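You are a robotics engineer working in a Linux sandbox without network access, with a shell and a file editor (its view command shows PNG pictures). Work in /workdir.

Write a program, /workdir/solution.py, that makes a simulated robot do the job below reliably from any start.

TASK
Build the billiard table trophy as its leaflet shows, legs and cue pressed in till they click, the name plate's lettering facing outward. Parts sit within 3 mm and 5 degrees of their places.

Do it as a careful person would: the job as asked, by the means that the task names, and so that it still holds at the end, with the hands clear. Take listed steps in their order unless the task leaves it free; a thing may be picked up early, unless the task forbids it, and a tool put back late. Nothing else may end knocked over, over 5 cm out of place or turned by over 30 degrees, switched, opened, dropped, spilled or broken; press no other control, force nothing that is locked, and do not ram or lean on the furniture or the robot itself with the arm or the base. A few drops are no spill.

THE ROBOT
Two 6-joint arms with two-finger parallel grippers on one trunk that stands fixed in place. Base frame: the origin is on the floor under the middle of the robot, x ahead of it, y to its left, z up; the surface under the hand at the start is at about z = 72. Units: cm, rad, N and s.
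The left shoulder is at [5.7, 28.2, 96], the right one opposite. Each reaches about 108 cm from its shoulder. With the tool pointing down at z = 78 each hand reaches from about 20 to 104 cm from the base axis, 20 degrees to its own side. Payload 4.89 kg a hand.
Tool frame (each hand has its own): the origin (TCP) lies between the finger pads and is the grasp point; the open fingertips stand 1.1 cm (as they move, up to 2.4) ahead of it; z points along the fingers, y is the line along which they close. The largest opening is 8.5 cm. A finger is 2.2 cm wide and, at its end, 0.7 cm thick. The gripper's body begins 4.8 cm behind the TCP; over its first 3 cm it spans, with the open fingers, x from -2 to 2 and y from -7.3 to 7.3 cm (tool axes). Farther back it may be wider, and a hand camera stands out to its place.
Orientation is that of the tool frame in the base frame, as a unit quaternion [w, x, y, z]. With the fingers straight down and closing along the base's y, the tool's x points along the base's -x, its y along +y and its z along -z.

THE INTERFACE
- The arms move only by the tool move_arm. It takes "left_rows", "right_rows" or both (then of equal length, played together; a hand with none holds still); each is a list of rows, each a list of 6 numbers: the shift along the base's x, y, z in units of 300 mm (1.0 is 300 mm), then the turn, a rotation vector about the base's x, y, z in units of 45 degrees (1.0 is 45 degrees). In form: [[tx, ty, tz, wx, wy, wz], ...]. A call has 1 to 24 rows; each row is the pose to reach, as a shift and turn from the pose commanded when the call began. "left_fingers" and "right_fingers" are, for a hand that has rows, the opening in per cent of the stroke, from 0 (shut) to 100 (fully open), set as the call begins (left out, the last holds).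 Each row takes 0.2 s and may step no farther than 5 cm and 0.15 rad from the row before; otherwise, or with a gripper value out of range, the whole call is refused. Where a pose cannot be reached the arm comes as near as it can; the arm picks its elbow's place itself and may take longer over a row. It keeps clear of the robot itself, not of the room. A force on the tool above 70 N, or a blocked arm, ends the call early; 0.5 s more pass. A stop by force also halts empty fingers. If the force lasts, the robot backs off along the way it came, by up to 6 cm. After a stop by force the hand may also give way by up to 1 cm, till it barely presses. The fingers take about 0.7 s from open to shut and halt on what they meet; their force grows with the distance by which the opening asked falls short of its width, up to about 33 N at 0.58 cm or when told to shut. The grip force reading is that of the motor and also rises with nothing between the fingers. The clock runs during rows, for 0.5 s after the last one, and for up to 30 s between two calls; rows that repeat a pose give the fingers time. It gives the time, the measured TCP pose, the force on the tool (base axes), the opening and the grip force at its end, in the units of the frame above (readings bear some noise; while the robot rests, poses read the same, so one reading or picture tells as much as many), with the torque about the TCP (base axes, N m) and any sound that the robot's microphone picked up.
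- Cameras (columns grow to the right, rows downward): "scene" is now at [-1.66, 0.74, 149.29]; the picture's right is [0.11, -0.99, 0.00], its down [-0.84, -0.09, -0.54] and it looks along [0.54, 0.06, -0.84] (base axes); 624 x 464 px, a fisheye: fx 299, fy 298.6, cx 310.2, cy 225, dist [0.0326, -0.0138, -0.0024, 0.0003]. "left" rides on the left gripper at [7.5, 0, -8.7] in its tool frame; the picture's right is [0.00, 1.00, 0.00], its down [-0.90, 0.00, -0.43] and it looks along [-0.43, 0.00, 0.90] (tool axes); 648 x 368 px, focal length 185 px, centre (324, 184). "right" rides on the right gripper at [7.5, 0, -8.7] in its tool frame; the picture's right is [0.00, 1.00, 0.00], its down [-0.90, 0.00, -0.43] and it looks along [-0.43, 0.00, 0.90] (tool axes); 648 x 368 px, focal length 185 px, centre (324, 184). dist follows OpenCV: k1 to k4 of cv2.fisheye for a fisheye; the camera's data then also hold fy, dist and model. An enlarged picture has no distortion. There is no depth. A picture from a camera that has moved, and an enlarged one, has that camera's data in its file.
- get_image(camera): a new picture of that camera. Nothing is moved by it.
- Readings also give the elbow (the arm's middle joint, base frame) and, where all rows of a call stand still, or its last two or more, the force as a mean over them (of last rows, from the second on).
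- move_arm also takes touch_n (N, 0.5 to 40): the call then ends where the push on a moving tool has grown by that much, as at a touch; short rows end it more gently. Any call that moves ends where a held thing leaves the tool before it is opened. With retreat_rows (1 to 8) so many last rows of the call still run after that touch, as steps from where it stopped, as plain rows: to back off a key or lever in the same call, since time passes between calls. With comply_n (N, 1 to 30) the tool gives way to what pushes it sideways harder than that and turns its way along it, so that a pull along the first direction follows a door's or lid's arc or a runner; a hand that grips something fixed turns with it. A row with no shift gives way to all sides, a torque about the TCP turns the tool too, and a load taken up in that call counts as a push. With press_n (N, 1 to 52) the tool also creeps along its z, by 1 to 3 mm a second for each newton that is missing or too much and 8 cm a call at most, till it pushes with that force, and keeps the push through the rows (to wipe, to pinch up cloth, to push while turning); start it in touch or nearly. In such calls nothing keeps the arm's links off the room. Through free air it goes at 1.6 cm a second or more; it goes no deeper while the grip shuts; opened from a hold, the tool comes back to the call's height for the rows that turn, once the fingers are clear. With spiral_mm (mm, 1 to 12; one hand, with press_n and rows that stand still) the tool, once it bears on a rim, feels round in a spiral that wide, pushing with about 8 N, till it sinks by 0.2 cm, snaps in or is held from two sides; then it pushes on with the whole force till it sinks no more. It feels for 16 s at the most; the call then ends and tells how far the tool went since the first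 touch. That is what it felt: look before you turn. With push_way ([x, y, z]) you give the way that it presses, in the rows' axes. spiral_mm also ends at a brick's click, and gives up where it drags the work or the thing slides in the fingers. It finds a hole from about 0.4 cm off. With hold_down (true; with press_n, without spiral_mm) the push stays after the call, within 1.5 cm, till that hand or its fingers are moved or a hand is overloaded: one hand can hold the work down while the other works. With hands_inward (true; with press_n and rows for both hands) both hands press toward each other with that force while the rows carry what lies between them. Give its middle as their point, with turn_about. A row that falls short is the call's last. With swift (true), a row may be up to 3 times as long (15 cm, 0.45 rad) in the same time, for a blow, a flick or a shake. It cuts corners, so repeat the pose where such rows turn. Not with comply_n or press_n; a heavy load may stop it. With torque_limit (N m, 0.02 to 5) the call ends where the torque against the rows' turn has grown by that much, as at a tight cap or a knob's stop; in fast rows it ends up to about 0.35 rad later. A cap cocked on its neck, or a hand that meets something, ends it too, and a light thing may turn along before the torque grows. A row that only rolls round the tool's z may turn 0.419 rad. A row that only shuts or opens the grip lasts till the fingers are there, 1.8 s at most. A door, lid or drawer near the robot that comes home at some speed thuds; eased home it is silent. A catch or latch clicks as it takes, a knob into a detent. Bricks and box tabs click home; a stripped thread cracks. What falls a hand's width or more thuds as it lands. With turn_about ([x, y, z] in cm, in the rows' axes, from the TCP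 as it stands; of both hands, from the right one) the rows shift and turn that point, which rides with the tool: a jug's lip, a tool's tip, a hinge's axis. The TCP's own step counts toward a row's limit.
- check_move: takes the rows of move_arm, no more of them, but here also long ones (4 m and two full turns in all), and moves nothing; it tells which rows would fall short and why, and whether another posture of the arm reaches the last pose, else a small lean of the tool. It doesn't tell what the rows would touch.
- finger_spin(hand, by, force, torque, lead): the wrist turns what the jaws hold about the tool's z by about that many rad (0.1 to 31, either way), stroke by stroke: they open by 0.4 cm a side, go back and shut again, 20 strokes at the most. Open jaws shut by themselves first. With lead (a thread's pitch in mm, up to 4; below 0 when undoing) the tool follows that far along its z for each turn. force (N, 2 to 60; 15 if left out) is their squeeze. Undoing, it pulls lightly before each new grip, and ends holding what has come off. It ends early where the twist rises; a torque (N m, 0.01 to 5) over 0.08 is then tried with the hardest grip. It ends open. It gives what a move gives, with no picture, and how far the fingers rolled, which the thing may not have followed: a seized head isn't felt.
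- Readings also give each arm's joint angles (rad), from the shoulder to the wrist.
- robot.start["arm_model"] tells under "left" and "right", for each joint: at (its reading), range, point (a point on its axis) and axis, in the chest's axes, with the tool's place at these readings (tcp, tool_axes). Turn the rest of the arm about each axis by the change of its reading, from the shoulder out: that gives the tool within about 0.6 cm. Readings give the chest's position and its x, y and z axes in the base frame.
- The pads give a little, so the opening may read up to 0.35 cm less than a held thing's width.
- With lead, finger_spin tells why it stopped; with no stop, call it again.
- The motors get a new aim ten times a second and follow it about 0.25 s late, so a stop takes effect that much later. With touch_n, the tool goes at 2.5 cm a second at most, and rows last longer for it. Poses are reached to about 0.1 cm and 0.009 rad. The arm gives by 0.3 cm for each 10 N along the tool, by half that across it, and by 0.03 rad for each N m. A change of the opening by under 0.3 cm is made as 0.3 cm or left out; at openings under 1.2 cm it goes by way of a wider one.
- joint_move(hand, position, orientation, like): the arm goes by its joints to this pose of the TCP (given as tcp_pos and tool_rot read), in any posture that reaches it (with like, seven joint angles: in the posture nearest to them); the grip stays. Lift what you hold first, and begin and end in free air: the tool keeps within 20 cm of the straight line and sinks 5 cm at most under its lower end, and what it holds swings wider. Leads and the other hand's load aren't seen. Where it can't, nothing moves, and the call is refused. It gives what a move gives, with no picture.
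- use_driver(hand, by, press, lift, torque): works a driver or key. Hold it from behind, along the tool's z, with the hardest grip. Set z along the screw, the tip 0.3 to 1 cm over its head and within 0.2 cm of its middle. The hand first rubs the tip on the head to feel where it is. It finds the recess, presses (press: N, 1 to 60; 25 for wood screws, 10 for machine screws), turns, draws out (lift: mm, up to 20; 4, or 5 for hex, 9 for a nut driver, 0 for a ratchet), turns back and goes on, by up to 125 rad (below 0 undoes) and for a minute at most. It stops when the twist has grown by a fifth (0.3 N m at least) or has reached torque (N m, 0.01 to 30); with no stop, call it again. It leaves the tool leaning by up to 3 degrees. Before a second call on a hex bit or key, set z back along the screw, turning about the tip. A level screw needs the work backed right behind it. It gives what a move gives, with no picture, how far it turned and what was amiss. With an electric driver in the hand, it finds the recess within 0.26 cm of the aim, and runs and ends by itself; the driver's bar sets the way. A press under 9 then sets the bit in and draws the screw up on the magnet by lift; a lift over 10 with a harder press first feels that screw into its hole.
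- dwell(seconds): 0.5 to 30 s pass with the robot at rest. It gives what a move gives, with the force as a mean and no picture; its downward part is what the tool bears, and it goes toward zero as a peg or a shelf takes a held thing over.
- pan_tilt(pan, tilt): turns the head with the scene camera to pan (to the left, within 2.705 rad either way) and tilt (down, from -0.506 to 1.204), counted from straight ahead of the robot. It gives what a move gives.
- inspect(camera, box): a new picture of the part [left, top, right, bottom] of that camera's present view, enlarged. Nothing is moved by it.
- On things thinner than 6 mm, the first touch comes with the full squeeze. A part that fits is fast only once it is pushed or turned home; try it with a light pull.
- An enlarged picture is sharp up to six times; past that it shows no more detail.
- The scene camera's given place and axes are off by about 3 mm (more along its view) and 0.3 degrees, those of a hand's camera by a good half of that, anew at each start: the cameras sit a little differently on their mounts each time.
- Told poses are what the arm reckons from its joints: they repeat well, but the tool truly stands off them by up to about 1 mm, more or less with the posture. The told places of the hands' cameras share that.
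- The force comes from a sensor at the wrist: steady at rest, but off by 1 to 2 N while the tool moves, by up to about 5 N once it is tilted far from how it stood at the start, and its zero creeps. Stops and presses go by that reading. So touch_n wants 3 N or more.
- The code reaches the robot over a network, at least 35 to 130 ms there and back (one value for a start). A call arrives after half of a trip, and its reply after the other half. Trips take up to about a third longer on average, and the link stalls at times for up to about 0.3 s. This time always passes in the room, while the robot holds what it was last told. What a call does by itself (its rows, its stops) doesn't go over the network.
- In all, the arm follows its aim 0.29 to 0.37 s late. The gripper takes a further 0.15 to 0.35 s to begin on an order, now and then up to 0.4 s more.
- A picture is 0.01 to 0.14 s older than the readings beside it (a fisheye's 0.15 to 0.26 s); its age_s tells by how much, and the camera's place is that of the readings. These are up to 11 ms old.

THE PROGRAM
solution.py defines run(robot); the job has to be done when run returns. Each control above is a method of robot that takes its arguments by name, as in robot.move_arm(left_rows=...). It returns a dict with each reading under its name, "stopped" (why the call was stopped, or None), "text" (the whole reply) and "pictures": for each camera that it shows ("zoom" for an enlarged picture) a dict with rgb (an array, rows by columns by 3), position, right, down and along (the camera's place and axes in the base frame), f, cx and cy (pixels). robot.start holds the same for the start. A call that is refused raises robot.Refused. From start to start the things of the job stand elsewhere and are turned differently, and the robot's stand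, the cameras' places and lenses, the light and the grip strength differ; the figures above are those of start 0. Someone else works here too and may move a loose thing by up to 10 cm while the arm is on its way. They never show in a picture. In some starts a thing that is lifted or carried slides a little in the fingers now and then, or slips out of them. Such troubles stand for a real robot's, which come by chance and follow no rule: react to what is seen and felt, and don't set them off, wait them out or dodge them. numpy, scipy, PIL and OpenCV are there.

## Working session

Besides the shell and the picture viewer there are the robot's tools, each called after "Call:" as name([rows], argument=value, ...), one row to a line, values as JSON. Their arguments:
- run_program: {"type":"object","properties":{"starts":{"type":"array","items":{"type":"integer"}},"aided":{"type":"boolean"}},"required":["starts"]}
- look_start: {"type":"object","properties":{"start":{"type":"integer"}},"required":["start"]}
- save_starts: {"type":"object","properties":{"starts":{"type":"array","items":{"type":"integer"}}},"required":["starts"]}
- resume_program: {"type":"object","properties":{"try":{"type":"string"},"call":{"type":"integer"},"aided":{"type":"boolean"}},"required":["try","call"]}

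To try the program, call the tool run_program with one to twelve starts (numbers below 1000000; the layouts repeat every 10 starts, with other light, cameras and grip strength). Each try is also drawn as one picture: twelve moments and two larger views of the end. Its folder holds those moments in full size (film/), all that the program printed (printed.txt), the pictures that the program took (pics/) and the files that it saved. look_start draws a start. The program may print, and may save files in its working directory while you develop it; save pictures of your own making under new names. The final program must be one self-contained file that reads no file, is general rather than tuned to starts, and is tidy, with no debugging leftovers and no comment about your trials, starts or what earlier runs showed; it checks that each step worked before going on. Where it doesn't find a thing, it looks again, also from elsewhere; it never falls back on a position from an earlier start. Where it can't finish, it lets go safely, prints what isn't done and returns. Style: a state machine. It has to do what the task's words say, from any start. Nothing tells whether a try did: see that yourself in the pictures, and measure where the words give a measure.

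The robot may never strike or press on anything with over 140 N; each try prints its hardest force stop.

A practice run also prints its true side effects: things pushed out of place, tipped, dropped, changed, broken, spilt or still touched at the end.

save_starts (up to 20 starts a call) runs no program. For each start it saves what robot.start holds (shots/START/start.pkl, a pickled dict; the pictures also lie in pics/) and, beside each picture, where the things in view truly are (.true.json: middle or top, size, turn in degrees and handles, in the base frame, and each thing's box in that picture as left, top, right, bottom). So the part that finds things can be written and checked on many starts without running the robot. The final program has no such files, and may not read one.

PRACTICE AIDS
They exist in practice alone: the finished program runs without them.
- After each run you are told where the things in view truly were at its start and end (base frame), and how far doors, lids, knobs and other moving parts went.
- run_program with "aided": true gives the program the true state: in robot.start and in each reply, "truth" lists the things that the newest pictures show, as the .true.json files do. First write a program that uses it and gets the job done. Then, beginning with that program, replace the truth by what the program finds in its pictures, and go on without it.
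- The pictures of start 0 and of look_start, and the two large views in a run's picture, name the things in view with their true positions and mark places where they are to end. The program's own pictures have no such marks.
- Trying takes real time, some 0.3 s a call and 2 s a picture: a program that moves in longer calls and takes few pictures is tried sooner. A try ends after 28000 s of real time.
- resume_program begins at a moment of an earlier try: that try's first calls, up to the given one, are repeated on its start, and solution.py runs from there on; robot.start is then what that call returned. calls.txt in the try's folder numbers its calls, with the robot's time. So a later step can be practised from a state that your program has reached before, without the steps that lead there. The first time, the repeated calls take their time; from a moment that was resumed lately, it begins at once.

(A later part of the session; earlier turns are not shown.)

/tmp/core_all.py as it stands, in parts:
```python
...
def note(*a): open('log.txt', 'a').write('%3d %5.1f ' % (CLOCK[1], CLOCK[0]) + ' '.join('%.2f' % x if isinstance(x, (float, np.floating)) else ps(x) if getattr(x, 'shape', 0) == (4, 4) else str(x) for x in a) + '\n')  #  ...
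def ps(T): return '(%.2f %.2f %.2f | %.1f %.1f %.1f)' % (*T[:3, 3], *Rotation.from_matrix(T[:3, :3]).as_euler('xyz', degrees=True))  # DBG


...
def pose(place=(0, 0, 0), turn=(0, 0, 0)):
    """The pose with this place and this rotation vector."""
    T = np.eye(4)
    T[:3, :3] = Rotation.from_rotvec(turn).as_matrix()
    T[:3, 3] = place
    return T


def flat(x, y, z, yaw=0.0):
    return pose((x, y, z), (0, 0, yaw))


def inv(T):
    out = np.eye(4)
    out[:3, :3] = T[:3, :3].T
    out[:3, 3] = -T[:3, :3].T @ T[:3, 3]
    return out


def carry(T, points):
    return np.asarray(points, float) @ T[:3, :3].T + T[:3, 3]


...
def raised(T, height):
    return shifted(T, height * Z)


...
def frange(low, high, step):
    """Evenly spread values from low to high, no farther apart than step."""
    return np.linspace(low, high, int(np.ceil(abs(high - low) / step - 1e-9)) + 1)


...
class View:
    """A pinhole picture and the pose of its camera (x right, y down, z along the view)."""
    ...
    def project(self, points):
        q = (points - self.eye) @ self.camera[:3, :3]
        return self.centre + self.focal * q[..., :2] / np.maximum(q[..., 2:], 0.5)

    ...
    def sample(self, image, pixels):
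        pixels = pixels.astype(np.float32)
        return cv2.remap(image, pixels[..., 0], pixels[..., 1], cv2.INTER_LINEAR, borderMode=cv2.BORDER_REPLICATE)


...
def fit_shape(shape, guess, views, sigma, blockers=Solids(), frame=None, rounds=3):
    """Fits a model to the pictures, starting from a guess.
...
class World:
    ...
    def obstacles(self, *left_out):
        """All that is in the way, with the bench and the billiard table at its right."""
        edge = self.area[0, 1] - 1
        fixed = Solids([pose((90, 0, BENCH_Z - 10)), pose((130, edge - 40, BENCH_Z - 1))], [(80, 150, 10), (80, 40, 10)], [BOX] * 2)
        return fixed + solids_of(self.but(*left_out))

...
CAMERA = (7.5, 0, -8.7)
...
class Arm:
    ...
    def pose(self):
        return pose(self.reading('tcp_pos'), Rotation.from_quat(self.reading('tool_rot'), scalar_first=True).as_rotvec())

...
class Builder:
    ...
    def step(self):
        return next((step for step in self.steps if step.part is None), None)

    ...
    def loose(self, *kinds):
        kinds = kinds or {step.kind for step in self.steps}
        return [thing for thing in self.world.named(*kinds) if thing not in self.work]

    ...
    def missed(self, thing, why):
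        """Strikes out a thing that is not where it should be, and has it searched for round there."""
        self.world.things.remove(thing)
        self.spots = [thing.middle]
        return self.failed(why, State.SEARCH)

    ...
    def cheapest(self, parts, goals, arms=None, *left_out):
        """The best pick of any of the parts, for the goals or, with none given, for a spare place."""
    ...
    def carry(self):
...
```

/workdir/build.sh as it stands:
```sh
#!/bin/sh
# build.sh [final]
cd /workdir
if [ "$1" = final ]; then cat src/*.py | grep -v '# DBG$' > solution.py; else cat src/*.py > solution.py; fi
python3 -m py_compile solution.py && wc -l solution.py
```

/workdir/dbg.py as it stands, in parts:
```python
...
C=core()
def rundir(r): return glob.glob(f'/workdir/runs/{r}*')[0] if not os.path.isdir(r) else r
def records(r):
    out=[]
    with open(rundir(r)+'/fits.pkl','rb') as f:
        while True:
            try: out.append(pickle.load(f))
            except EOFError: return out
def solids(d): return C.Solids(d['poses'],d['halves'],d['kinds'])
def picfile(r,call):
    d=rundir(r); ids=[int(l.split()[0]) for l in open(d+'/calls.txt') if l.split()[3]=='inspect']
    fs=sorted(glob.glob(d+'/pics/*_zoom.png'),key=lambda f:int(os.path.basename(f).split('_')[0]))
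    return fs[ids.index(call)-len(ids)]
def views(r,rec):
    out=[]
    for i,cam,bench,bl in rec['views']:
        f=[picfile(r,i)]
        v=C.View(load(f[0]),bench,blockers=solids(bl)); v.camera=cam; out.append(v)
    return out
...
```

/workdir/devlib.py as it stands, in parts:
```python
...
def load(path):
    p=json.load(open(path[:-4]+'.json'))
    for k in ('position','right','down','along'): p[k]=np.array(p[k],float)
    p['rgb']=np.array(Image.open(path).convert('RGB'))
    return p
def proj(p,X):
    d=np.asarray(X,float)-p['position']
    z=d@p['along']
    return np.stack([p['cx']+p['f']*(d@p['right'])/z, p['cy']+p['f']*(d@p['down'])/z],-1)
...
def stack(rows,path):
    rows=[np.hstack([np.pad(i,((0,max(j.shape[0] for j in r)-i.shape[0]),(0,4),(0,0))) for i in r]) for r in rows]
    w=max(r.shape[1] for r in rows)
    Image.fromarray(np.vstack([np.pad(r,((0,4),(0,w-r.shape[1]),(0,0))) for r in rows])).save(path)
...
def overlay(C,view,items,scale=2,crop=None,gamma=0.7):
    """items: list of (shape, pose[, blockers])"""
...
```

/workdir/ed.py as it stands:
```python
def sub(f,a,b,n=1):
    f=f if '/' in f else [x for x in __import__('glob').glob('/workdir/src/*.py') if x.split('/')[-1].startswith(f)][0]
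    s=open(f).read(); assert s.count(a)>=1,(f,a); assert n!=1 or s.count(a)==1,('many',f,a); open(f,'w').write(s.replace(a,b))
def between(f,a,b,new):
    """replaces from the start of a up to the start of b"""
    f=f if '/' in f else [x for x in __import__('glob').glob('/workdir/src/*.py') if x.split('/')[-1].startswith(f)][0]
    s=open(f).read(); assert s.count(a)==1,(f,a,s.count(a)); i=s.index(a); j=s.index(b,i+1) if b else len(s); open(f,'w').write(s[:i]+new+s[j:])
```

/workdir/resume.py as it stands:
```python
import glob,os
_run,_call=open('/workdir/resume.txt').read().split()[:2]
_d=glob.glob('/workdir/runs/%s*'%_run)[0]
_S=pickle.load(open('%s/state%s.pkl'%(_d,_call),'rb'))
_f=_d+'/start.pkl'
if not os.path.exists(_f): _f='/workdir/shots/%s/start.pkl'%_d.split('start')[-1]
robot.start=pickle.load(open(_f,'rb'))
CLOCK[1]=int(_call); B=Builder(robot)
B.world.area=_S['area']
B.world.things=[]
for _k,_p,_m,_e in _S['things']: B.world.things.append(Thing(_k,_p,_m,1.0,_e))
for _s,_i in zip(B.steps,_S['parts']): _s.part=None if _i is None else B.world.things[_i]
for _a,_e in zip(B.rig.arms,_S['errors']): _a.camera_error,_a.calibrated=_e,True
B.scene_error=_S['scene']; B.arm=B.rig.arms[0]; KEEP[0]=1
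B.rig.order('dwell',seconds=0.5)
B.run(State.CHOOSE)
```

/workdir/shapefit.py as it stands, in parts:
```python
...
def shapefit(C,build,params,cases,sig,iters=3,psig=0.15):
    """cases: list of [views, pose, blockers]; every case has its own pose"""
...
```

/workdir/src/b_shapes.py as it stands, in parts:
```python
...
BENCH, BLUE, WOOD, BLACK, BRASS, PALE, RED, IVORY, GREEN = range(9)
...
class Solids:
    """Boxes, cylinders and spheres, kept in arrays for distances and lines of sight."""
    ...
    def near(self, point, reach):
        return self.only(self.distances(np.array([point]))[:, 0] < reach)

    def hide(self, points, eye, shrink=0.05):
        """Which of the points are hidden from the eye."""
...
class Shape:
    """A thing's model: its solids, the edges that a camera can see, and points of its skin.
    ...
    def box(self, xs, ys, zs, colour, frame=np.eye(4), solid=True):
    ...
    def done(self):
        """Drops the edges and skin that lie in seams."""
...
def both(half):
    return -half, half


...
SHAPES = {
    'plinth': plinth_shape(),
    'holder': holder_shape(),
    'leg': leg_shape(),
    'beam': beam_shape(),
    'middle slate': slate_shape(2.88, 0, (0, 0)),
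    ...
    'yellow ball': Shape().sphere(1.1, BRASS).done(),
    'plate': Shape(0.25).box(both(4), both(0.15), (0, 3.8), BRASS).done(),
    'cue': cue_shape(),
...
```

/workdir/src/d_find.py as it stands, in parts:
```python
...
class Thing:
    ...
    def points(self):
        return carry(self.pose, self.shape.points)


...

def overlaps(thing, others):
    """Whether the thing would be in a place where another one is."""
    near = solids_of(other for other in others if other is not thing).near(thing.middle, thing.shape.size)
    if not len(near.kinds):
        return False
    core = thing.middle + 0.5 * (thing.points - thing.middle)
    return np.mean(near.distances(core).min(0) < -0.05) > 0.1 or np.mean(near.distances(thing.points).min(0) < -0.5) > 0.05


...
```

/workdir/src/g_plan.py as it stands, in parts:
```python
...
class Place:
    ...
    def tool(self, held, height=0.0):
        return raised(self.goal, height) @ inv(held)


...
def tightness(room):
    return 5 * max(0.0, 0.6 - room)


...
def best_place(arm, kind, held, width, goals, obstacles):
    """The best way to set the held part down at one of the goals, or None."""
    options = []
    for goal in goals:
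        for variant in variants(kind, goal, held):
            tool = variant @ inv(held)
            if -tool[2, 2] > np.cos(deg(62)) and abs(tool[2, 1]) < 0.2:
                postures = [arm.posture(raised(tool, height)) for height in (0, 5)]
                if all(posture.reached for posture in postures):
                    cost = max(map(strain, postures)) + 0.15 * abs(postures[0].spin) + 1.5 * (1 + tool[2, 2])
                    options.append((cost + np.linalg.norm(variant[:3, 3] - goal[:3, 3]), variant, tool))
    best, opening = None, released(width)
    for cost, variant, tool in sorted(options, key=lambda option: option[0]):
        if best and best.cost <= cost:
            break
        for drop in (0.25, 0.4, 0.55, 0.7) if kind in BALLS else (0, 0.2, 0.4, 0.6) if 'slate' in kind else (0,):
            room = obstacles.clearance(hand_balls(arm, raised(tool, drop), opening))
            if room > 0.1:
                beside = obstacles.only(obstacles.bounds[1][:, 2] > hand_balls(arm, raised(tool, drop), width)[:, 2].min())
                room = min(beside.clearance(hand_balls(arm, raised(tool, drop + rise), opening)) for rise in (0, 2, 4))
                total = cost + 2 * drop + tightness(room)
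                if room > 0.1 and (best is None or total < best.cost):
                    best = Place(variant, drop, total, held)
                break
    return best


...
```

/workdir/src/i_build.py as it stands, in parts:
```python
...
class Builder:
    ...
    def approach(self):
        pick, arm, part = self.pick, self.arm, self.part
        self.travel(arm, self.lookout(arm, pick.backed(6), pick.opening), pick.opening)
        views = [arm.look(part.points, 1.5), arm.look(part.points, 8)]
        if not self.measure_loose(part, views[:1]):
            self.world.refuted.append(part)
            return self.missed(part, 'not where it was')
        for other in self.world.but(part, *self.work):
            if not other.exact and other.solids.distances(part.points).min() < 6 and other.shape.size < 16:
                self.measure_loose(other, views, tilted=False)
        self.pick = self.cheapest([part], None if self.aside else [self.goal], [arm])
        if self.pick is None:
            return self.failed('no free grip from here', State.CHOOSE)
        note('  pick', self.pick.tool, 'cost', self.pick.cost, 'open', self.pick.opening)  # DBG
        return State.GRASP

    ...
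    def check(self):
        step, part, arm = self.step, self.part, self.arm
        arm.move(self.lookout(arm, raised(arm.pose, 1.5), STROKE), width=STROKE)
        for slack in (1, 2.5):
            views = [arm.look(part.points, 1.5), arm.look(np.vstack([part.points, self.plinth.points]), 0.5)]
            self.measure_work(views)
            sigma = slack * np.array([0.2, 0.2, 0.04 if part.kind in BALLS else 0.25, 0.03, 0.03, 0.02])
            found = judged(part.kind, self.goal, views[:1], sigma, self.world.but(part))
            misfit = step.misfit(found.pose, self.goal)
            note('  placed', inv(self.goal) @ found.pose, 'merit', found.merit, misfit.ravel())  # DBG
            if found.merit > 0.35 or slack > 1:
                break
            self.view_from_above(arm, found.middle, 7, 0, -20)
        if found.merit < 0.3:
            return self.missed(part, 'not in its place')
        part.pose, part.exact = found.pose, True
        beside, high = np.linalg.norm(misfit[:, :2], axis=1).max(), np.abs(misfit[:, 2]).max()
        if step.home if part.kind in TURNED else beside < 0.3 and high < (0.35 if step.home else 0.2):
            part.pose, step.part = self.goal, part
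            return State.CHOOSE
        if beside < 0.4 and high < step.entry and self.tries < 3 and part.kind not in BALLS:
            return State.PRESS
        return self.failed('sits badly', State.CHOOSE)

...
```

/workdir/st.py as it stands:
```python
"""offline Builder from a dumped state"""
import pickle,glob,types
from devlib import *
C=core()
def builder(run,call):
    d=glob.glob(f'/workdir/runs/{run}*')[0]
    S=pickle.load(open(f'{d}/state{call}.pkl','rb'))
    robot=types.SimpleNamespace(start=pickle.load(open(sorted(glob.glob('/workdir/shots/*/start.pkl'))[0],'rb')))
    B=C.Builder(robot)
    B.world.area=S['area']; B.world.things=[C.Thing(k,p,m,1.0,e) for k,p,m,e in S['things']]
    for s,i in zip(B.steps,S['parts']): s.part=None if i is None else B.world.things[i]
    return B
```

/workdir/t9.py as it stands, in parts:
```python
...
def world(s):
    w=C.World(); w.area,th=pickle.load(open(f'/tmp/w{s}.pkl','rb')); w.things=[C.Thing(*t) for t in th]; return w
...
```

Call:
resume_program(try="014_start3", call=615)

```text
start 3: the program ran to its end; ended at 1032 s after 66 calls; force stops 0; side effects: none; picture: runs/015_start3/film.png
truly, at the start (base frame, cm): marble trophy plinth middle [68.2, 4.7, 73.3], turned -90.0 degrees; pinned trophy beam middle [64.1, -19.3, 73.9], turned -75.0 degrees; end slate middle [85.3, 12.5, 72.4], turned -91.0 degrees; short cushion rail middle [84.2, -16.9, 72.7], turned 69.0 degrees; long cushion rail middle [71.4, -19.7, 72.7], turned -93.0 degrees; pinned trophy beam middle [45.4, -8.2, 73.9], turned 62.0 degrees; end slate middle [83.6, -5.5, 72.4], turned 177.0 degrees; short cushion rail middle [85.3, -26.6, 72.7], turned -154.0 degrees; long cushion rail middle [75.9, -19.5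, 72.7], turned -90.0 degrees; middle slate middle [85.0, 4.7, 72.4], turned -90.0 degrees; white trophy ball middle [90.4, 13.7, 74.0], turned 67.0 degrees; red trophy ball middle [86.0, 11.5, 74.0], turned -140.0 degrees; yellow trophy ball middle [79.5, 37.1, 73.1], turned 178.0 degrees; brass name plate middle [80.1, 25.0, 74.3], turned -90.0 degrees; turned trophy leg middle [54.8, 21.2, 73.1], turned -180.0 degrees; turned trophy leg middle [56.3, 6.0, 73.1], turned -53.0 degrees
truly, at the end (base frame, cm): marble trophy plinth middle [68.2, 4.7, 73.3], turned -90.0 degrees; pinned trophy beam middle [74.0, 4.7, 80.5], turned -90.0 degrees; end slate middle [69.6, -1.3, 80.6], turned -90.0 degrees; short cushion rail middle [69.6, -3.2, 81.8], turned -90.0 degrees; long cushion rail middle [73.8, 4.8, 81.8], turned -90.0 degrees; pinned trophy beam middle [65.2, 4.7, 80.5], turned -90.0 degrees; end slate middle [69.6, 10.7, 80.6], turned 90.0 degrees; short cushion rail middle [69.6, 12.8, 81.8], turned 90.0 degrees; long cushion rail middle [65.4, 4.7, 81.8], turned 90.0 degrees; middle slate middle [69.6, 4.7, 80.6], turned -90.0 degrees; white trophy ball middle [71.0, 9.7, 81.9], turned -142.0 degrees; red trophy ball middle [69.6, 4.7, 81.9], turned 40.0 degrees; yellow trophy ball middle [68.2, -0.3, 81.9], turned -110.0 degrees; brass name plate middle [61.8, 4.7, 75.1], turned -90.0 degrees; turned trophy leg middle [65.2, 11.3, 76.5], turned -179.0 degrees; turned trophy leg middle [74.0, -1.9, 76.5], turned 141.0 degrees
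The trophy is built.
```

```bash
cd /workdir; grep -v 'doubt\|place (' runs/015*/log.txt | cut -c1-170 | grep -v '=='; python3 - <<'E'
import dbg
from dbg import *
R=records('015'); print([(x['call'],x['kind']) for x in R if x['kind'] in('plate','cue')])
E
```

```text
616 932.8   pick left cue (85.29 31.39 82.97 | 179.3 0.0 -180.0) cost 0.13
619 936.0   near cue (85.12 31.21 72.79 | 0.1 0.0 -90.8) merit 0.51 moved [-0.19 -0.22 -0.04] free 0.51 [ 0.03 -0.   -0.07]
619 936.0   pick (85.10 31.20 82.93 | 179.9 0.0 135.0) cost 0.13 open 1.85
626 950.0   down (-0.02 -0.04 0.08 | -0.3 -0.1 0.0) width 0.96 0.95 44.30 [0.7, -0.2, -0.4]
628 952.0   held 0 [0.8  0.83 0.83] (0.04 0.06 0.03 | -0.2 -0.2 0.0)
631 960.8   held 0 [0.54 0.54 0.54] (0.00 -0.02 0.01 | -0.0 0.1 -0.0)
632 960.8   wide [0.36 0.29 0.37 0.36 0.57 0.57 0.13 0.2  0.14] (-0.08 -0.02 0.13 | -0.0 0.5 0.0)
633 960.8   work q 0.84 moved (-0.01 0.00 -0.04 | -0.0 -0.1 0.1)
637 967.1   aligned [-0.05 -0.03  1.71]
638 969.6   insert 4.00 left 0.35 [-0.01 -0.03  0.35] [0.8, 0.3, 0.3]
639 969.6   held 0 [0.59 0.59 0.59] (-0.01 -0.01 -0.01 | -0.1 0.5 -0.0)
640 969.6   work q 0.85 moved (0.00 0.03 0.00 | -0.0 -0.0 0.0)
640 969.6   gauged [-0.1   0.01  0.36]
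640 969.6     push 83.78 0.00 0.96
641 972.2     push 83.75 9.30 0.96
642 974.1     HEARD snap
642 974.1     push 83.65 15.90 0.96
648 982.7   work q 0.82 moved (0.01 -0.03 0.00 | 0.1 -0.3 -0.1)
648 982.7   placed (0.02 -0.02 -0.06 | -0.3 0.2 -0.0) merit 0.52 [-0.02 -0.02 -0.06]
648 982.7   pick left plate (80.18 24.95 75.59 | 179.9 12.0 179.1) cost 0.57
651 987.0   near plate (80.29 24.98 72.23 | 0.2 0.1 -89.8) merit 0.82 moved [ 0.18  0.03 -0.13] free 0.83 [-0.   -0.   -0.01]
651 987.0   pick (80.36 24.98 75.47 | 179.9 12.0 -179.9) cost 0.57 open 8.53
658 998.4   down (-0.00 0.02 -0.10 | 0.3 -0.1 0.2) width 8.00 8.00 44.40 [-0.3, 0.3, 2.6]
660 1000.5   held 0 [0.91 0.91 0.92] (0.02 0.01 -0.10 | -0.2 -0.4 -0.0)
663 1010.3   held 0 [0.93 0.93 0.93] (0.00 0.01 -0.01 | 0.1 -0.4 0.0)
664 1010.3   work q 0.91 moved (0.00 0.02 0.02 | -0.0 0.2 0.1)
666 1013.7   aligned [-0.05 -0.    1.92 -0.01 -0.    1.93]
667 1016.8   insert 4.00 left -0.00 [ 0.04 -0.   -0.    0.04 -0.   -0.03] [0.5, -0.1, 0.1]
668 1016.8   held 0 [0.64 0.64 0.71] (-0.02 -0.00 -0.02 | 0.1 0.0 0.1)
669 1016.8   work q 0.89 moved (0.02 0.03 0.04 | 0.2 -0.0 -0.0)
669 1016.8   gauged [ 0.04  0.01 -0.    0.03  0.01 -0.02]
674 1022.0   work q 0.89 moved (-0.01 -0.01 -0.06 | -0.1 0.1 0.0)
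674 1022.0   placed (-0.00 0.02 -0.13 | -0.1 -0.1 -0.2) merit 0.83 [ 0.03  0.   -0.14  0.01  0.   -0.13]
679 1024.2   work q 0.76 moved (0.01 -0.05 -0.02 | -0.2 -0.1 -0.1)
679 1024.2   review rear left leg 0.00 0.00 [0. 0. 0.]
679 1024.2   review rear right leg 0.00 0.00 [0. 0. 0.]
679 1024.2   review front left leg 0.42 0.36 [-0.04 -0.01 -0.08]
679 1024.2   review front right leg 0.34 0.25 [-0.04  0.   -0.  ]
679 1024.2   review rear beam 0.00 0.00 [0. 0. 0. 0. 0. 0.]
679 1024.2   review front beam 0.50 0.36 [ 0.02  0.   -0.02  0.02  0.   -0.02]
679 1024.2   review left slate 0.63 0.33 [-0.05  0.01  0.03 -0.05 -0.02  0.05]
679 1024.2   review right slate 0.46 0.21 [-0.07  0.14  0.11 -0.07  0.07  0.05]
679 1024.2   review middle slate 0.75 0.45 [ 0.02  0.03  0.07  0.02 -0.07  0.01]
679 1024.2   review left rail 0.91 0.65 [-0.01  0.07  0.02 -0.01  0.01  0.08]
679 1024.2   review right rail 0.59 0.64 [ 0.03  0.03  0.02  0.03 -0.04 -0.06]
679 1024.2   review rear rail 0.71 0.91 [-0.    0.03 -0.01 -0.08  0.03  0.05]
679 1024.2   review front rail 0.87 1.00 [ 0.   -0.06  0.03 -0.03 -0.06  0.02]
679 1024.2   review white ball 0.73 1.00 [-0.01  0.02 -0.01]
679 1024.2   review red ball 0.85 1.00 [ 0.05 -0.05  0.03]
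679 1024.2   review yellow ball 0.76 1.00 [-0.01 -0.01 -0.  ]
679 1024.2   review cue 0.66 0.95 [-0.01  0.04  0.07]
679 1024.2   review name plate 0.80 0.59 [-0.02  0.06  0.01  0.01  0.06 -0.04]
[(619, 'cue'), (619, 'cue'), (628, 'cue'), (628, 'cue'), (628, 'cue'), (631, 'cue'), (631, 'cue'), (631, 'cue'), (632, 'cue'), (632, 'cue'), (632, 'cue'), (632, 'cue'), (632, 'cue'), (632, 'cue'), (632, 'cue'), (632, 'cue'), (632, 'cue'), (639, 'cue'), (639, 'cue'), (639, 'cue'), (648, 'cue'), (651, 'plate'), (651, 'plate'), (660, 'plate'), (660, 'plate'), (660, 'plate'), (663, 'plate'), (663, 'plate'), (663, 'plate'), (668, 'plate'), (668, 'plate'), (668, 'plate'), (674, 'plate'), (679, 'cue'), (679, 'plate')]
```

```bash
cd /workdir; python3 - <<'E'
import dbg
from dbg import *
from shapefit import shapefit
R=records('015')
recs={c:[x for x in R if x['call']==c and x['kind']=='plate'][0] for c in (651,660,663,668,674)}
cases=[[views('015',recs[c]),recs[c]['pose'],solids(recs[c]['blockers'])] for c in (660,663)]
def build(l=4,t=.15,z0=0.): return C.Shape(0.25).box((-l,l),(-t,t),(z0,3.8),C.BRASS).done()
p=shapefit(C,build,dict(l=4,t=.15,z0=0.1),cases,np.array([.05,.1,.1,.01,.01,.01]),iters=5,psig=.3)
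ims=[overlay(C,views('015',recs[c])[0],[(C.SHAPES['plate'],recs[c]['pose'],solids(recs[c]['blockers']))],1) for c in (651,663,668,674)]
stack([ims[i:i+2] for i in range(0,4,2)],'/tmp/m.png')
E
grep -n '^66[5-8] ' runs/015*/calls.txt | cut -c1-200
```

```text
q 0.980 l=3.983(16) t=0.162(5) z0=0.106(29)
  z [74.98 77.04]
665:665 1012.0 s move_arm
666:666 1013.7 s move_arm
667:667 1016.8 s move_arm
668:668 1016.9 s inspect
```

View /tmp/m.png

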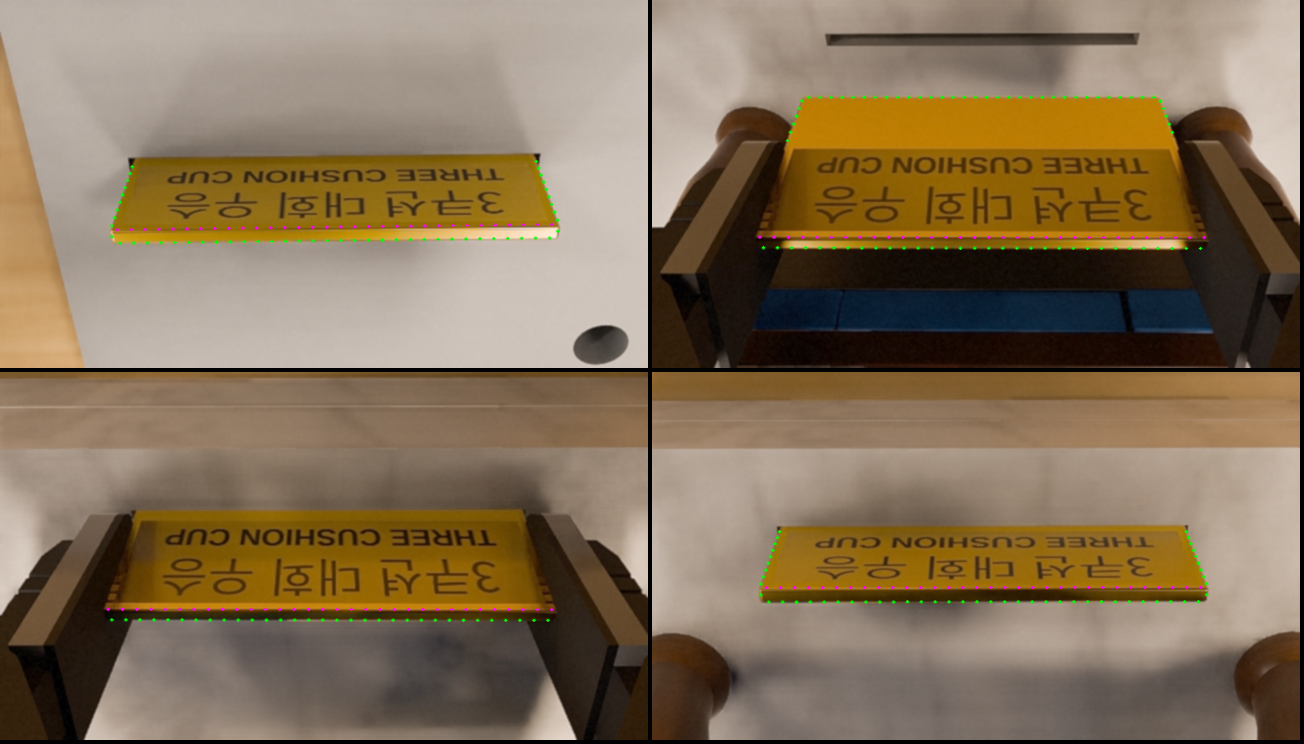

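```bash
cd /workdir; cat > /tmp/e5.py <<'E'
from ed import *
sub('b', "box(both(4), both(0.15), (0, 3.8), BRASS)", "box(both(3.98), both(0.16), (0, 3.78), BRASS)")
sub('d', '''def overlaps(thing, others):''', '''def lettering(view, T, heights):
    """Whether the face that the plate turns to the camera has dark marks between these heights."""
    x, z = np.meshgrid(frange(-3, 3, 0.04), frange(*heights, 0.04))
    y = np.full(x.shape, 0.16 * np.sign(carry(inv(T), view.eye)[1]))
    face = view.sample(view.image[..., 0], view.project(carry(T, np.stack([x, y, z], -1))))
    note('  lettering', heights, np.mean(face < 0.85 * cv2.morphologyEx(face, cv2.MORPH_CLOSE, np.ones((1, 11)))))  # DBG
    return np.mean(face < 0.85 * cv2.morphologyEx(face, cv2.MORPH_CLOSE, np.ones((1, 11)))) > 0.05


def overlaps(thing, others):''')
E
python3 /tmp/e5.py; python3 - <<'E'
import dbg
from dbg import *
C.note=lambda *a: print(*a,end=' ')
R=records('015')
for c in (651,660,663,668,674):
    rec=[x for x in R if x['call']==c and x['kind']=='plate'][0]; v=views('015',rec)[0]
    print(c,C.lettering(v,rec['pose'],(2.5,3.5)),C.lettering(v,rec['pose'],(.2,1.2)))
ims=[]
for run,T in (('012',C.flat(80.15,24.97,72.4,-np.pi/2)),('010',[t[1] for t in pickle.load(open('runs/010_start0/world11.pkl','rb'))[1] if t[0]=='plate'][0])):
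    d=rundir(run); L=[l.split() for l in open(d+'/calls.txt')]
    for i in [int(l[0]) for l in L if l[3]=='inspect']:
        f=picfile(run,i); p=json.load(open(f[:-4]+'.json'))
        for k in ('position','right','down','along'): p[k]=np.array(p[k],float)
        e=C.carry(C.inv(T),p['position'])
        if e[1]<4 or np.linalg.norm(e)>40: continue
        P=C.carry(T,[(-4,0,1.4),(4,0,3.8)]); uv=proj(p,P)
        if ((P-p['position'])@p['along']).min()>3 and (uv>5).all() and (uv<[640,360]).all():
            v=C.View(load(f),np.array([200.,160,110])); fit=C.fit_shape(C.SHAPES['plate'],T,[v],[.3,.3,.05,.01,.01,.01],C.Solids(T@C.pose((0,0,.5)),(6,6,.9),[0]))
            print(run,i,e.round(),round(np.linalg.norm(uv[0]-uv[1])),round(fit.quality,2),C.lettering(v,fit.pose,(2.5,3.5)))
            ims.append(overlay(C,v,[(C.SHAPES['plate'],fit.pose)],1))
if ims: stack([ims[i:i+2] for i in range(0,min(2,len(ims)),2)],'/tmp/m.png')
E
```

```text
  lettering (2.5, 3.5) 0.21039225674987264   lettering (0.2, 1.2) 0.0 651 True False
  lettering (2.5, 3.5) 0.2142129393785023   lettering (0.2, 1.2) 0.0 660 True False
  lettering (2.5, 3.5) 0.2012226184411615   lettering (0.2, 1.2) 0.0 663 True False
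  lettering (2.5, 3.5) 0.20504330106979113   lettering (0.2, 1.2) 0.0 668 True False
  lettering (2.5, 3.5) 0.19765664798777383   lettering (0.2, 1.2) 0.0 674 True False
```

```bash
cd /workdir; cat > /tmp/e6.py <<'E'
from ed import *
between('d', "    note('  lettering', heights", "def overlaps(", '''    dark = np.mean(face < 0.85 * cv2.morphologyEx(face, cv2.MORPH_CLOSE, np.ones((1, 11))))
    note('  lettering', heights, dark)  # DBG
    return dark > 0.07


def read_plate(view, T):
    """The plate's pose, turned so that the lettering is where the model has it: on the upper part of its -y face."""
    upper = lettering(view, T, (2.5, 3.5))
    lower = not upper and T[2, 2] < 0.7 and lettering(view, T, (0.3, 1.3))
    if lower:
        T = T @ pose(SHAPES['plate'].high[2] * Z, np.pi * Y)
    return T if (upper or lower) == (carry(inv(T), view.eye)[1] < 0) else T @ flat(0, 0, 0, np.pi)


''')
sub('i', '''            return self.missed(part, 'not where it was')
''', '''            return self.missed(part, 'not where it was')
        if part.kind == 'plate':
            part.pose = read_plate(views[0], part.pose)
''')
sub('i', '''            misfit = step.misfit(found.pose, self.goal)
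            note('  placed', inv(self.goal) @ found.pose, 'merit', found.merit, misfit.ravel())  # DBG
''', '''            note('  placed', inv(self.goal) @ found.pose, 'merit', found.merit, step.misfit(found.pose, self.goal).ravel())  # DBG
''')
sub('i', '''        part.pose, part.exact = found.pose, True
        beside, high = np.linalg.norm(misfit[:, :2], axis=1).max(), np.abs(misfit[:, 2]).max()
''', '''        part.pose, part.exact = read_plate(views[0], found.pose) if part.kind == 'plate' else found.pose, True
        misfit = step.misfit(part.pose, self.goal)
        beside, high = np.linalg.norm(misfit[:, :2], axis=1).max(), misfit[:, 2].max()
''')
sub('g', '''                total = cost + 2 * drop + tightness(room)
''', '''                points = carry(raised(variant, 2.0), SHAPES[kind].points[::8])
                unseen = obstacles.near(variant[:3, 3], 12).hide(points, carry(raised(tool, 2.0), CAMERA)).mean()
                total = cost + 2 * drop + tightness(room) + 6 * unseen
''')
E
python3 /tmp/e6.py; ./build.sh; python3 - <<'E'
from st import *
import time
B=builder('015',648); t=time.time()
p=B.cheapest(B.loose('plate'),[B.goal]); print(p.arm.name,C.ps(p.tool),p.cost,time.time()-t)
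pl=B.loose('plate')[0]; pl.pose=pl.pose@C.flat(0,0,0,np.pi); t=time.time()
p=B.cheapest(B.loose('plate'),[B.goal]); print(p.arm.name,C.ps(p.tool),p.cost,time.time()-t)
B=builder('014',615); t=time.time()
p=B.cheapest(B.loose('cue'),[B.goal]); print(p.arm.name,C.ps(p.tool),p.cost,time.time()-t)
q=C.best_place(p.arm,'cue',p.held,p.width,[B.goal],B.world.obstacles(p.thing)); print(C.ps(q.tool(p.held)),q.cost)
E
```

```text
2014 solution.py
left (80.18 24.95 75.59 | 179.9 12.0 179.1) 0.5738926705802581 0.05402350425720215
left (79.97 24.95 75.66 | 179.9 -24.0 179.1) 1.9214485762594768 0.07091903686523438
left (85.29 31.39 82.97 | 179.3 0.0 -180.0) 0.12789938446754529 0.10494208335876465
(62.02 -5.72 83.50 | 179.8 -0.2 150.1) 0.00018748093315224904
```

Call:
run_program(starts=[0,1,2,4])

```text
start 0: the program ran to its end; ended at 1029 s after 653 calls; force stops 0; side effects: none; picture: runs/016_start0/film.png
truly, at the start (base frame, cm): marble trophy plinth middle [69.5, 10.7, 73.3], turned -89.0 degrees; pinned trophy beam middle [50.9, -12.8, 73.9], turned 172.0 degrees; end slate middle [85.8, 18.6, 72.4], turned -85.0 degrees; short cushion rail middle [89.7, -15.3, 72.7], turned -171.0 degrees; long cushion rail middle [83.2, -15.6, 72.7], turned -84.0 degrees; pinned trophy beam middle [51.3, -0.5, 73.9], turned 47.0 degrees; end slate middle [85.1, -0.7, 72.4], turned -91.0 degrees; short cushion rail middle [65.1, -10.2, 72.7], turned -162.0 degrees; long cushion rail middle [75.2, -16.2, 72.7], turned -108.0 degrees; middle slate middle [85.0, 9.7, 72.4], turned -90.0 degrees; white trophy ball middle [56.3, 18.4, 73.1], turned 32.0 degrees; red trophy ball middle [87.3, 47.1, 73.1], turned -170.0 degrees; yellow trophy ball middle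 [75.9, 29.5, 74.9], turned -114.0 degrees; brass name plate middle [79.8, 32.5, 74.3], turned -90.0 degrees; turned trophy leg middle [64.4, 42.7, 73.1], turned 62.0 degrees; turned trophy leg middle [49.3, 32.4, 73.1], turned 145.0 degrees
truly, at the end (base frame, cm): marble trophy plinth middle [69.5, 10.7, 73.3], turned -89.0 degrees; pinned trophy beam middle [66.5, 10.6, 80.5], turned -89.0 degrees; end slate middle [70.8, 16.7, 80.6], turned 91.0 degrees; short cushion rail middle [71.0, 2.7, 81.8], turned -89.0 degrees; long cushion rail middle [66.7, 10.7, 81.8], turned 91.0 degrees; pinned trophy beam middle [75.3, 10.8, 80.5], turned 91.0 degrees; end slate middle [71.0, 4.7, 80.6], turned -89.0 degrees; short cushion rail middle [70.7, 18.7, 81.8], turned 91.0 degrees; long cushion rail middle [75.1, 10.9, 81.8], turned -89.0 degrees; middle slate middle [70.9, 10.7, 80.6], turned -89.0 degrees; white trophy ball middle [72.2, 15.8, 81.9], turned 120.0 degrees; red trophy ball middle [70.9, 10.7, 81.9], turned 44.0 degrees; yellow trophy ball middle [69.6, 5.7, 81.9], turned -25.0 degrees; brass name plate middle [63.0, 10.5, 75.1], turned -89.0 degrees; turned trophy leg middle [66.6, 4.0, 76.5], turned 170.0 degrees; turned trophy leg middle [75.2, 17.4, 76.5], turned 176.0 degrees
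right slate: it moved in the fingers
right slate: slipped out of the fingers
right rail: not to be made out in the hand
The trophy is built.

start 1: the program ran to its end; ended at 1065 s after 672 calls; force stops 0; side effects: none; picture: runs/016_start1/film.png
truly, at the start (base frame, cm): marble trophy plinth middle [67.2, 4.8, 73.3], turned -93.0 degrees; pinned trophy beam middle [47.7, -2.8, 73.9], turned 87.0 degrees; end slate middle [83.9, 14.9, 72.4], turned -101.0 degrees; short cushion rail middle [89.2, -22.3, 72.7], turned 173.0 degrees; long cushion rail middle [70.7, -19.4, 72.7], turned -99.0 degrees; pinned trophy beam middle [60.8, -21.0, 73.9], turned 114.0 degrees; end slate middle [86.0, -7.8, 72.4], turned -81.0 degrees; short cushion rail middle [82.1, -21.8, 72.7], turned -171.0 degrees; long cushion rail middle [75.9, -19.5, 72.7], turned -90.0 degrees; middle slate middle [85.6, 2.6, 72.4], turned -86.0 degrees; white trophy ball middle [79.1, 3.6, 73.1], turned 110.0 degrees; red trophy ball middle [60.0, 20.3, 73.1], turned 163.0 degrees; yellow trophy ball middle [77.5, 35.0, 74.9], turned 6.0 degrees; brass name plate middle [79.8, 27.5, 74.3], turned -90.0 degrees; turned trophy leg middle [89.7, 21.7, 73.1], turned -90.0 degrees; turned trophy leg middle [91.7, 32.1, 73.1], turned -71.0 degrees
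truly, at the end (base frame, cm): marble trophy plinth middle [67.2, 4.8, 73.3], turned -93.0 degrees; pinned trophy beam middle [64.2, 4.9, 80.5], turned 87.0 degrees; end slate middle [68.3, -1.3, 80.6], turned -93.0 degrees; short cushion rail middle [69.0, 12.7, 81.8], turned 88.0 degrees; long cushion rail middle [64.5, 5.0, 81.8], turned 87.0 degrees; pinned trophy beam middle [73.0, 4.5, 80.5], turned -93.0 degrees; end slate middle [68.9, 10.7, 80.6], turned 87.0 degrees; short cushion rail middle [68.3, -3.2, 81.8], turned -93.0 degrees; long cushion rail middle [72.8, 4.6, 81.8], turned -93.0 degrees; middle slate middle [68.7, 4.7, 80.6], turned 87.0 degrees; white trophy ball middle [70.3, 9.6, 81.9], turned -102.0 degrees; red trophy ball middle [68.7, 4.7, 81.9], turned -107.0 degrees; yellow trophy ball middle [67.0, -0.2, 81.9], turned 77.0 degrees; brass name plate middle [60.8, 5.1, 75.1], turned -92.0 degrees; turned trophy leg middle [64.5, 11.6, 76.5], turned 172.0 degrees; turned trophy leg middle [63.9, -1.6, 76.5], turned 155.0 degrees
rear left leg: it moved in the fingers
rear left leg: slipped out of the fingers
front left leg: the leg has to be moved first
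front right leg: the leg has to be moved first
red ball: no grip
The trophy is built.

start 2: the program ran to its end; ended at 1012 s after 663 calls; force stops 0; side effects: none; picture: runs/016_start2/film.png
truly, at the start (base frame, cm): marble trophy plinth middle [63.2, -0.3, 73.3], turned -90.0 degrees; pinned trophy beam middle [42.4, -0.3, 73.9], turned -103.0 degrees; end slate middle [79.3, 8.7, 72.4], turned -100.0 degrees; short cushion rail middle [76.8, -26.4, 72.7], turned 10.0 degrees; long cushion rail middle [63.8, -26.2, 72.7], turned -91.0 degrees; pinned trophy beam middle [50.2, -25.2, 73.9], turned -80.0 degrees; end slate middle [80.1, -12.1, 72.4], turned -91.0 degrees; short cushion rail middle [86.9, -27.9, 72.7], turned 164.0 degrees; long cushion rail middle [70.1, -25.6, 72.7], turned -99.0 degrees; middle slate middle [79.8, -2.5, 72.4], turned -88.0 degrees; white trophy ball middle [77.4, 27.7, 74.9], turned 39.0 degrees; red trophy ball middle [83.6, -5.0, 74.0], turned 117.0 degrees; brass name plate middle [77.6, 20.8, 74.3], turned -90.0 degrees; turned trophy leg middle [73.9, 8.1, 74.0], turned -96.0 degrees; turned trophy leg middle [36.9, 14.7, 73.1], turned 136.0 degrees; turned trophy leg middle [45.2, 14.4, 73.1], turned 90.0 degrees
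truly, at the end (base frame, cm): marble trophy plinth middle [63.2, -0.3, 73.3], turned -90.0 degrees; pinned trophy beam middle [60.2, -0.3, 80.5], turned -90.0 degrees; end slate middle [64.6, -6.2, 80.6], turned -90.0 degrees; short cushion rail middle [64.6, 7.8, 81.8], turned 90.0 degrees; long cushion rail middle [60.4, -0.2, 81.8], turned 90.0 degrees; pinned trophy beam middle [69.0, -0.3, 80.5], turned 90.0 degrees; end slate middle [64.7, 5.8, 80.6], turned 90.0 degrees; short cushion rail middle [64.6, -8.3, 81.8], turned -90.0 degrees; long cushion rail middle [68.8, -0.3, 81.8], turned -90.0 degrees; middle slate middle [64.6, -0.2, 80.6], turned -90.0 degrees; white trophy ball middle [66.1, 4.8, 81.9], turned 2.0 degrees; red trophy ball middle [64.6, -0.2, 81.9], turned -75.0 degrees; yellow trophy ball middle [63.2, -5.2, 81.9], turned 139.0 degrees; brass name plate middle [56.8, -0.3, 75.1], turned -90.0 degrees; turned trophy leg middle [60.2, -6.9, 76.5], turned 143.0 degrees; turned trophy leg middle [60.2, 6.3, 76.5], turned 177.0 degrees
rear beam: it moved in the fingers
rear beam: slipped out of the fingers
right slate: it moved in the fingers
right slate: slipped out of the fingers
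middle slate: the red ball has to be moved first
rear rail: it moved in the fingers
rear rail: slipped out of the fingers
The trophy is built.

start 4: the program ran to its end; ended at 1010 s after 725 calls; force stops 0; side effects: none; picture: runs/016_start4/film.png
truly, at the start (base frame, cm): marble trophy plinth middle [74.2, -0.3, 73.3], turned -89.0 degrees; pinned trophy beam middle [65.5, -24.5, 73.9], turned -90.0 degrees; end slate middle [90.0, 8.9, 72.4], turned -90.0 degrees; short cushion rail middle [88.4, -28.7, 72.7], turned 6.0 degrees; long cushion rail middle [48.6, -14.0, 72.7], turned -162.0 degrees; pinned trophy beam middle [71.8, -25.7, 73.9], turned 80.0 degrees; end slate middle [90.1, -12.7, 72.4], turned -86.0 degrees; short cushion rail middle [54.7, -26.9, 72.7], turned -11.0 degrees; long cushion rail middle [81.0, -26.0, 72.7], turned -96.0 degrees; middle slate middle [90.2, -2.8, 72.4], turned -88.0 degrees; white trophy ball middle [62.6, 17.9, 73.1], turned -125.0 degrees; red trophy ball middle [93.1, 17.9, 73.1], turned 135.0 degrees; yellow trophy ball middle [90.8, 3.2, 73.1], turned 98.0 degrees; brass name plate middle [84.8, 22.5, 74.3], turned -90.0 degrees; turned trophy leg middle [53.4, 4.0, 73.1], turned 176.0 degrees; turned trophy leg middle [52.2, 13.2, 73.1], turned -174.0 degrees
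truly, at the end (base frame, cm): marble trophy plinth middle [74.2, -0.3, 73.3], turned -89.0 degrees; pinned trophy beam middle [80.0, -0.3, 80.5], turned -89.0 degrees; end slate middle [75.5, 5.6, 80.6], turned 91.0 degrees; short cushion rail middle [75.9, -8.4, 81.8], turned -89.0 degrees; long cushion rail middle [71.4, -0.5, 81.8], turned 91.0 degrees; pinned trophy beam middle [71.3, -0.4, 80.5], turned -89.0 degrees; end slate middle [75.8, -6.3, 80.6], turned -88.0 degrees; short cushion rail middle [75.5, 7.6, 81.8], turned 92.0 degrees; long cushion rail middle [79.8, -0.3, 81.8], turned -88.0 degrees; middle slate middle [75.7, -0.4, 80.6], turned 92.0 degrees; white trophy ball middle [76.9, 4.6, 81.9], turned -113.0 degrees; red trophy ball middle [75.7, -0.4, 81.9], turned 91.0 degrees; yellow trophy ball middle [74.4, -5.4, 81.9], turned -10.0 degrees; brass name plate middle [67.8, -0.5, 75.1], turned -89.0 degrees; turned trophy leg middle [71.1, 6.2, 76.5], turned 175.0 degrees; turned trophy leg middle [80.2, -6.8, 76.5], turned 70.0 degrees
rear right leg: not where it was
front right leg: no free grip
yellow ball: not found
The trophy is built.
```

```bash
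cd /workdir; cp solution.py v/sol_016.py
cat > odd.py <<'E'
"""odd.py RUN : the unusual lines of a log, with what follows a failure"""
import sys,glob,re
import numpy as np
for d in sorted(glob.glob(f'/workdir/runs/{sys.argv[1]}*')):
    print('##',d.split('/')[-1]); L=open(d+'/log.txt').read().split('\n'); step=''; snaps=0
    for i,l in enumerate(L):
        w=l.split()
        if len(w)<3: continue
        if w[2]=='==' and w[3]=='CHOOSE': step=' '.join(w[4:])
        nums=lambda s:[float(x) for x in re.findall(r'-?\d+\.\d*',s)]
        show=False
        if w[2] in('!!','STOP','wide','short','gone','pressed') : show=not(w[2]=='pressed' and w[3]=='True')
        if w[2]=='HEARD':
            snaps+='snap' in l; show='snap' not in l
        if w[2]=='found' : show=True
        if w[2]=='held' and w[3]!='again':
            v=nums(l[l.index('('):]); m=nums(l[l.index('['):l.index(']')]); show=max(m)<0.5 or max(map(abs,v[:3]))>0.3 or max(map(abs,v[3:5]))>3
        if w[2]=='held' and w[3]=='again': show=True
        if w[2]=='work': show=float(w[4])<0.7
        if w[2]=='route': show=float(w[7])>1.0
        if w[2]=='near': m=float(w[w.index('merit')+1]); show=m<0.5
        if w[2]=='placed': m=float(w[w.index('merit')+1]); show=m<0.45
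        if w[2]=='insert' and w[3]=='9.00': show=float(w[5])>0.3
        if show:
            if w[2]=='wide': l=l[:l.index('[')]+'%.2f '%max(nums(l[l.index('['):l.index(']')]))+l[l.index('('):]
            if w[2]=='STOP': l=l[:80]
            print(l[:3],step[:12].ljust(12),' '.join(l.split()[2:])[:120])
    print('snaps',snaps)
E
python3 odd.py 016
```

```text
## 016_start0
287 right slate  STOP stopped in row 7 (right hand): the held thing left the tool;
287 right slate  !! it moved in the fingers
289 right slate  !! slipped out of the fingers
299 right slate  found end slate (85.16 -0.73 72.00 | -0.3 0.1 -90.0) 0.93
313 right slate  held 1 [0.48 0.9 0.9 ] (0.08 0.02 0.44 | -0.1 1.6 0.0)
394 right rail   held 2 [0.11 0.13 0.15] (0.25 0.18 -0.07 | 3.0 3.7 0.8)
395 right rail   wide 0.42 (0.08 0.09 1.51 | 4.3 37.8 3.1)
396 right rail   held again 0.28 (0.07 0.09 1.47 | 4.3 38.0 3.2)
397 right rail   !! not to be made out in the hand
411 right rail   found short rail (56.47 -13.99 71.98 | 0.2 0.0 -0.3) 0.82
586 cue          near cue (84.73 38.71 72.51 | -0.1 0.1 -89.6) merit 0.46 moved [-0.11 0.07 -0.01] free 0.45 [ 0.02 -0.01 -0.09]
598 cue          held 0 [0.48 0.4 0.49] (0.03 -0.02 0.04 | -0.9 -0.2 -0.0)
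599 cue          wide 0.46 (-0.16 -0.02 0.38 | -0.9 0.3 -0.1)
608 cue          wide 0.46 (1.11 0.09 0.22 | 0.5 -31.4 0.0)
617 cue          placed (0.02 -0.00 -0.26 | -0.7 0.2 -0.0) merit 0.44 [-0. -0.02 -0.26]
640 name plate   held 2 [0.51 0.51 0.72] (0.14 -0.00 0.40 | 0.0 15.8 0.2)
snaps 5
## 016_start1
 39 rear left le HEARD thud
 39 rear left le STOP stopped in row 10 (left hand): the held thing left the tool;
 39 rear left le !! it moved in the fingers
 41 rear left le !! slipped out of the fingers
 51 rear left le found leg (50.87 13.81 73.11 | 0.2 89.1 139.1) 0.79
127 front left l !! the leg has to be moved first
154 front left l found leg (43.79 19.91 73.00 | 0.0 89.0 45.3) 0.82
195 front right  !! the leg has to be moved first
218 front right  found leg (46.54 45.07 73.07 | -0.4 89.0 -0.4) 0.74
555 red ball     short (-0.00 0.04 -1.27 | -0.1 -0.1 0.3)
556 red ball     !! no grip
613 cue          near cue (84.83 33.66 72.64 | 0.2 -0.1 -90.1) merit 0.43 moved [-0.03 -0.04 -0.05] free 0.44 [ 0.03 0.04 -0.14]
659 name plate   held 2 [0.59 0.51 0.71] (-0.01 0.01 0.56 | -0.4 15.4 -0.1)
snaps 5
## 016_start2
187 rear beam    STOP stopped in row 6 (right hand): the held thing left the tool;
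187 rear beam    !! it moved in the fingers
189 rear beam    !! slipped out of the fingers
199 rear beam    found beam (50.07 -25.31 71.91 | 0.2 -0.0 -79.8) 0.84
293 right slate  STOP stopped in row 7 (left hand): the held thing left the tool; t
293 right slate  !! it moved in the fingers
295 right slate  !! slipped out of the fingers
305 right slate  found end slate (79.30 8.94 72.02 | -0.4 0.1 -101.6) 0.88
329 middle slate !! the red ball has to be moved first
357 middle slate found red ball (71.73 21.95 74.61 | -0.0 -0.1 -89.6) 0.72
452 rear rail    HEARD thud
452 rear rail    STOP stopped in row 8 (right hand): the held thing left the tool;
452 rear rail    !! it moved in the fingers
454 rear rail    !! slipped out of the fingers
464 rear rail    found long rail (70.04 -25.60 71.98 | -0.1 0.1 81.1) 0.84
602 cue          near cue (82.41 27.06 72.67 | -0.1 -0.1 -89.8) merit 0.49 moved [-0.07 0.15 0.06] free 0.50 [-0.04 0.05 0.17]
615 cue          wide 0.54 (0.21 -0.05 -0.23 | -0.1 -0.5 -0.0)
snaps 5
## 016_start4
 71 rear right l near leg (51.61 10.03 73.05 | 0.0 89.1 88.6) merit 0.00 moved [-0.37 -0.07 -0.01] free 0.00 [-0.47 -0.06 -0.02]
 71 rear right l !! not where it was
 81 rear right l found leg (55.44 9.95 73.09 | 0.2 89.0 30.5) 0.82
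163 front right  !! no free grip
173 front right  found leg (93.21 25.29 73.03 | 0.0 89.0 62.0) 0.72
176 front right  route 3 top 94.60 lack 1.55 (94.77 30.21 79.60 | -171.0 -30.0 -118.1)
185 front right  route 3 top 92.86 lack 1.32 (69.41 -5.97 82.29 | -176.7 59.6 154.1)
476 white ball   wide 0.60 (-0.04 0.05 0.04 | -0.1 0.0 -0.0)
517 yellow ball  !! not found
628 yellow ball  found yellow ball (90.94 3.23 72.95 | -0.0 -0.0 0.4) 0.80
662 cue          near cue (89.67 28.75 72.48 | -0.2 0.1 -89.4) merit 0.49 moved [-0. 0.09 0.04] free 0.49 [-0.01 0. -0.07]
683 cue          wide 0.58 (-0.69 -0.01 -0.26 | 0.1 7.4 -0.1)
692 cue          placed (-0.03 -0.04 -0.12 | -0.7 0.0 -0.0) merit 0.38 [-0.04 0.03 -0.12]
snaps 5
```

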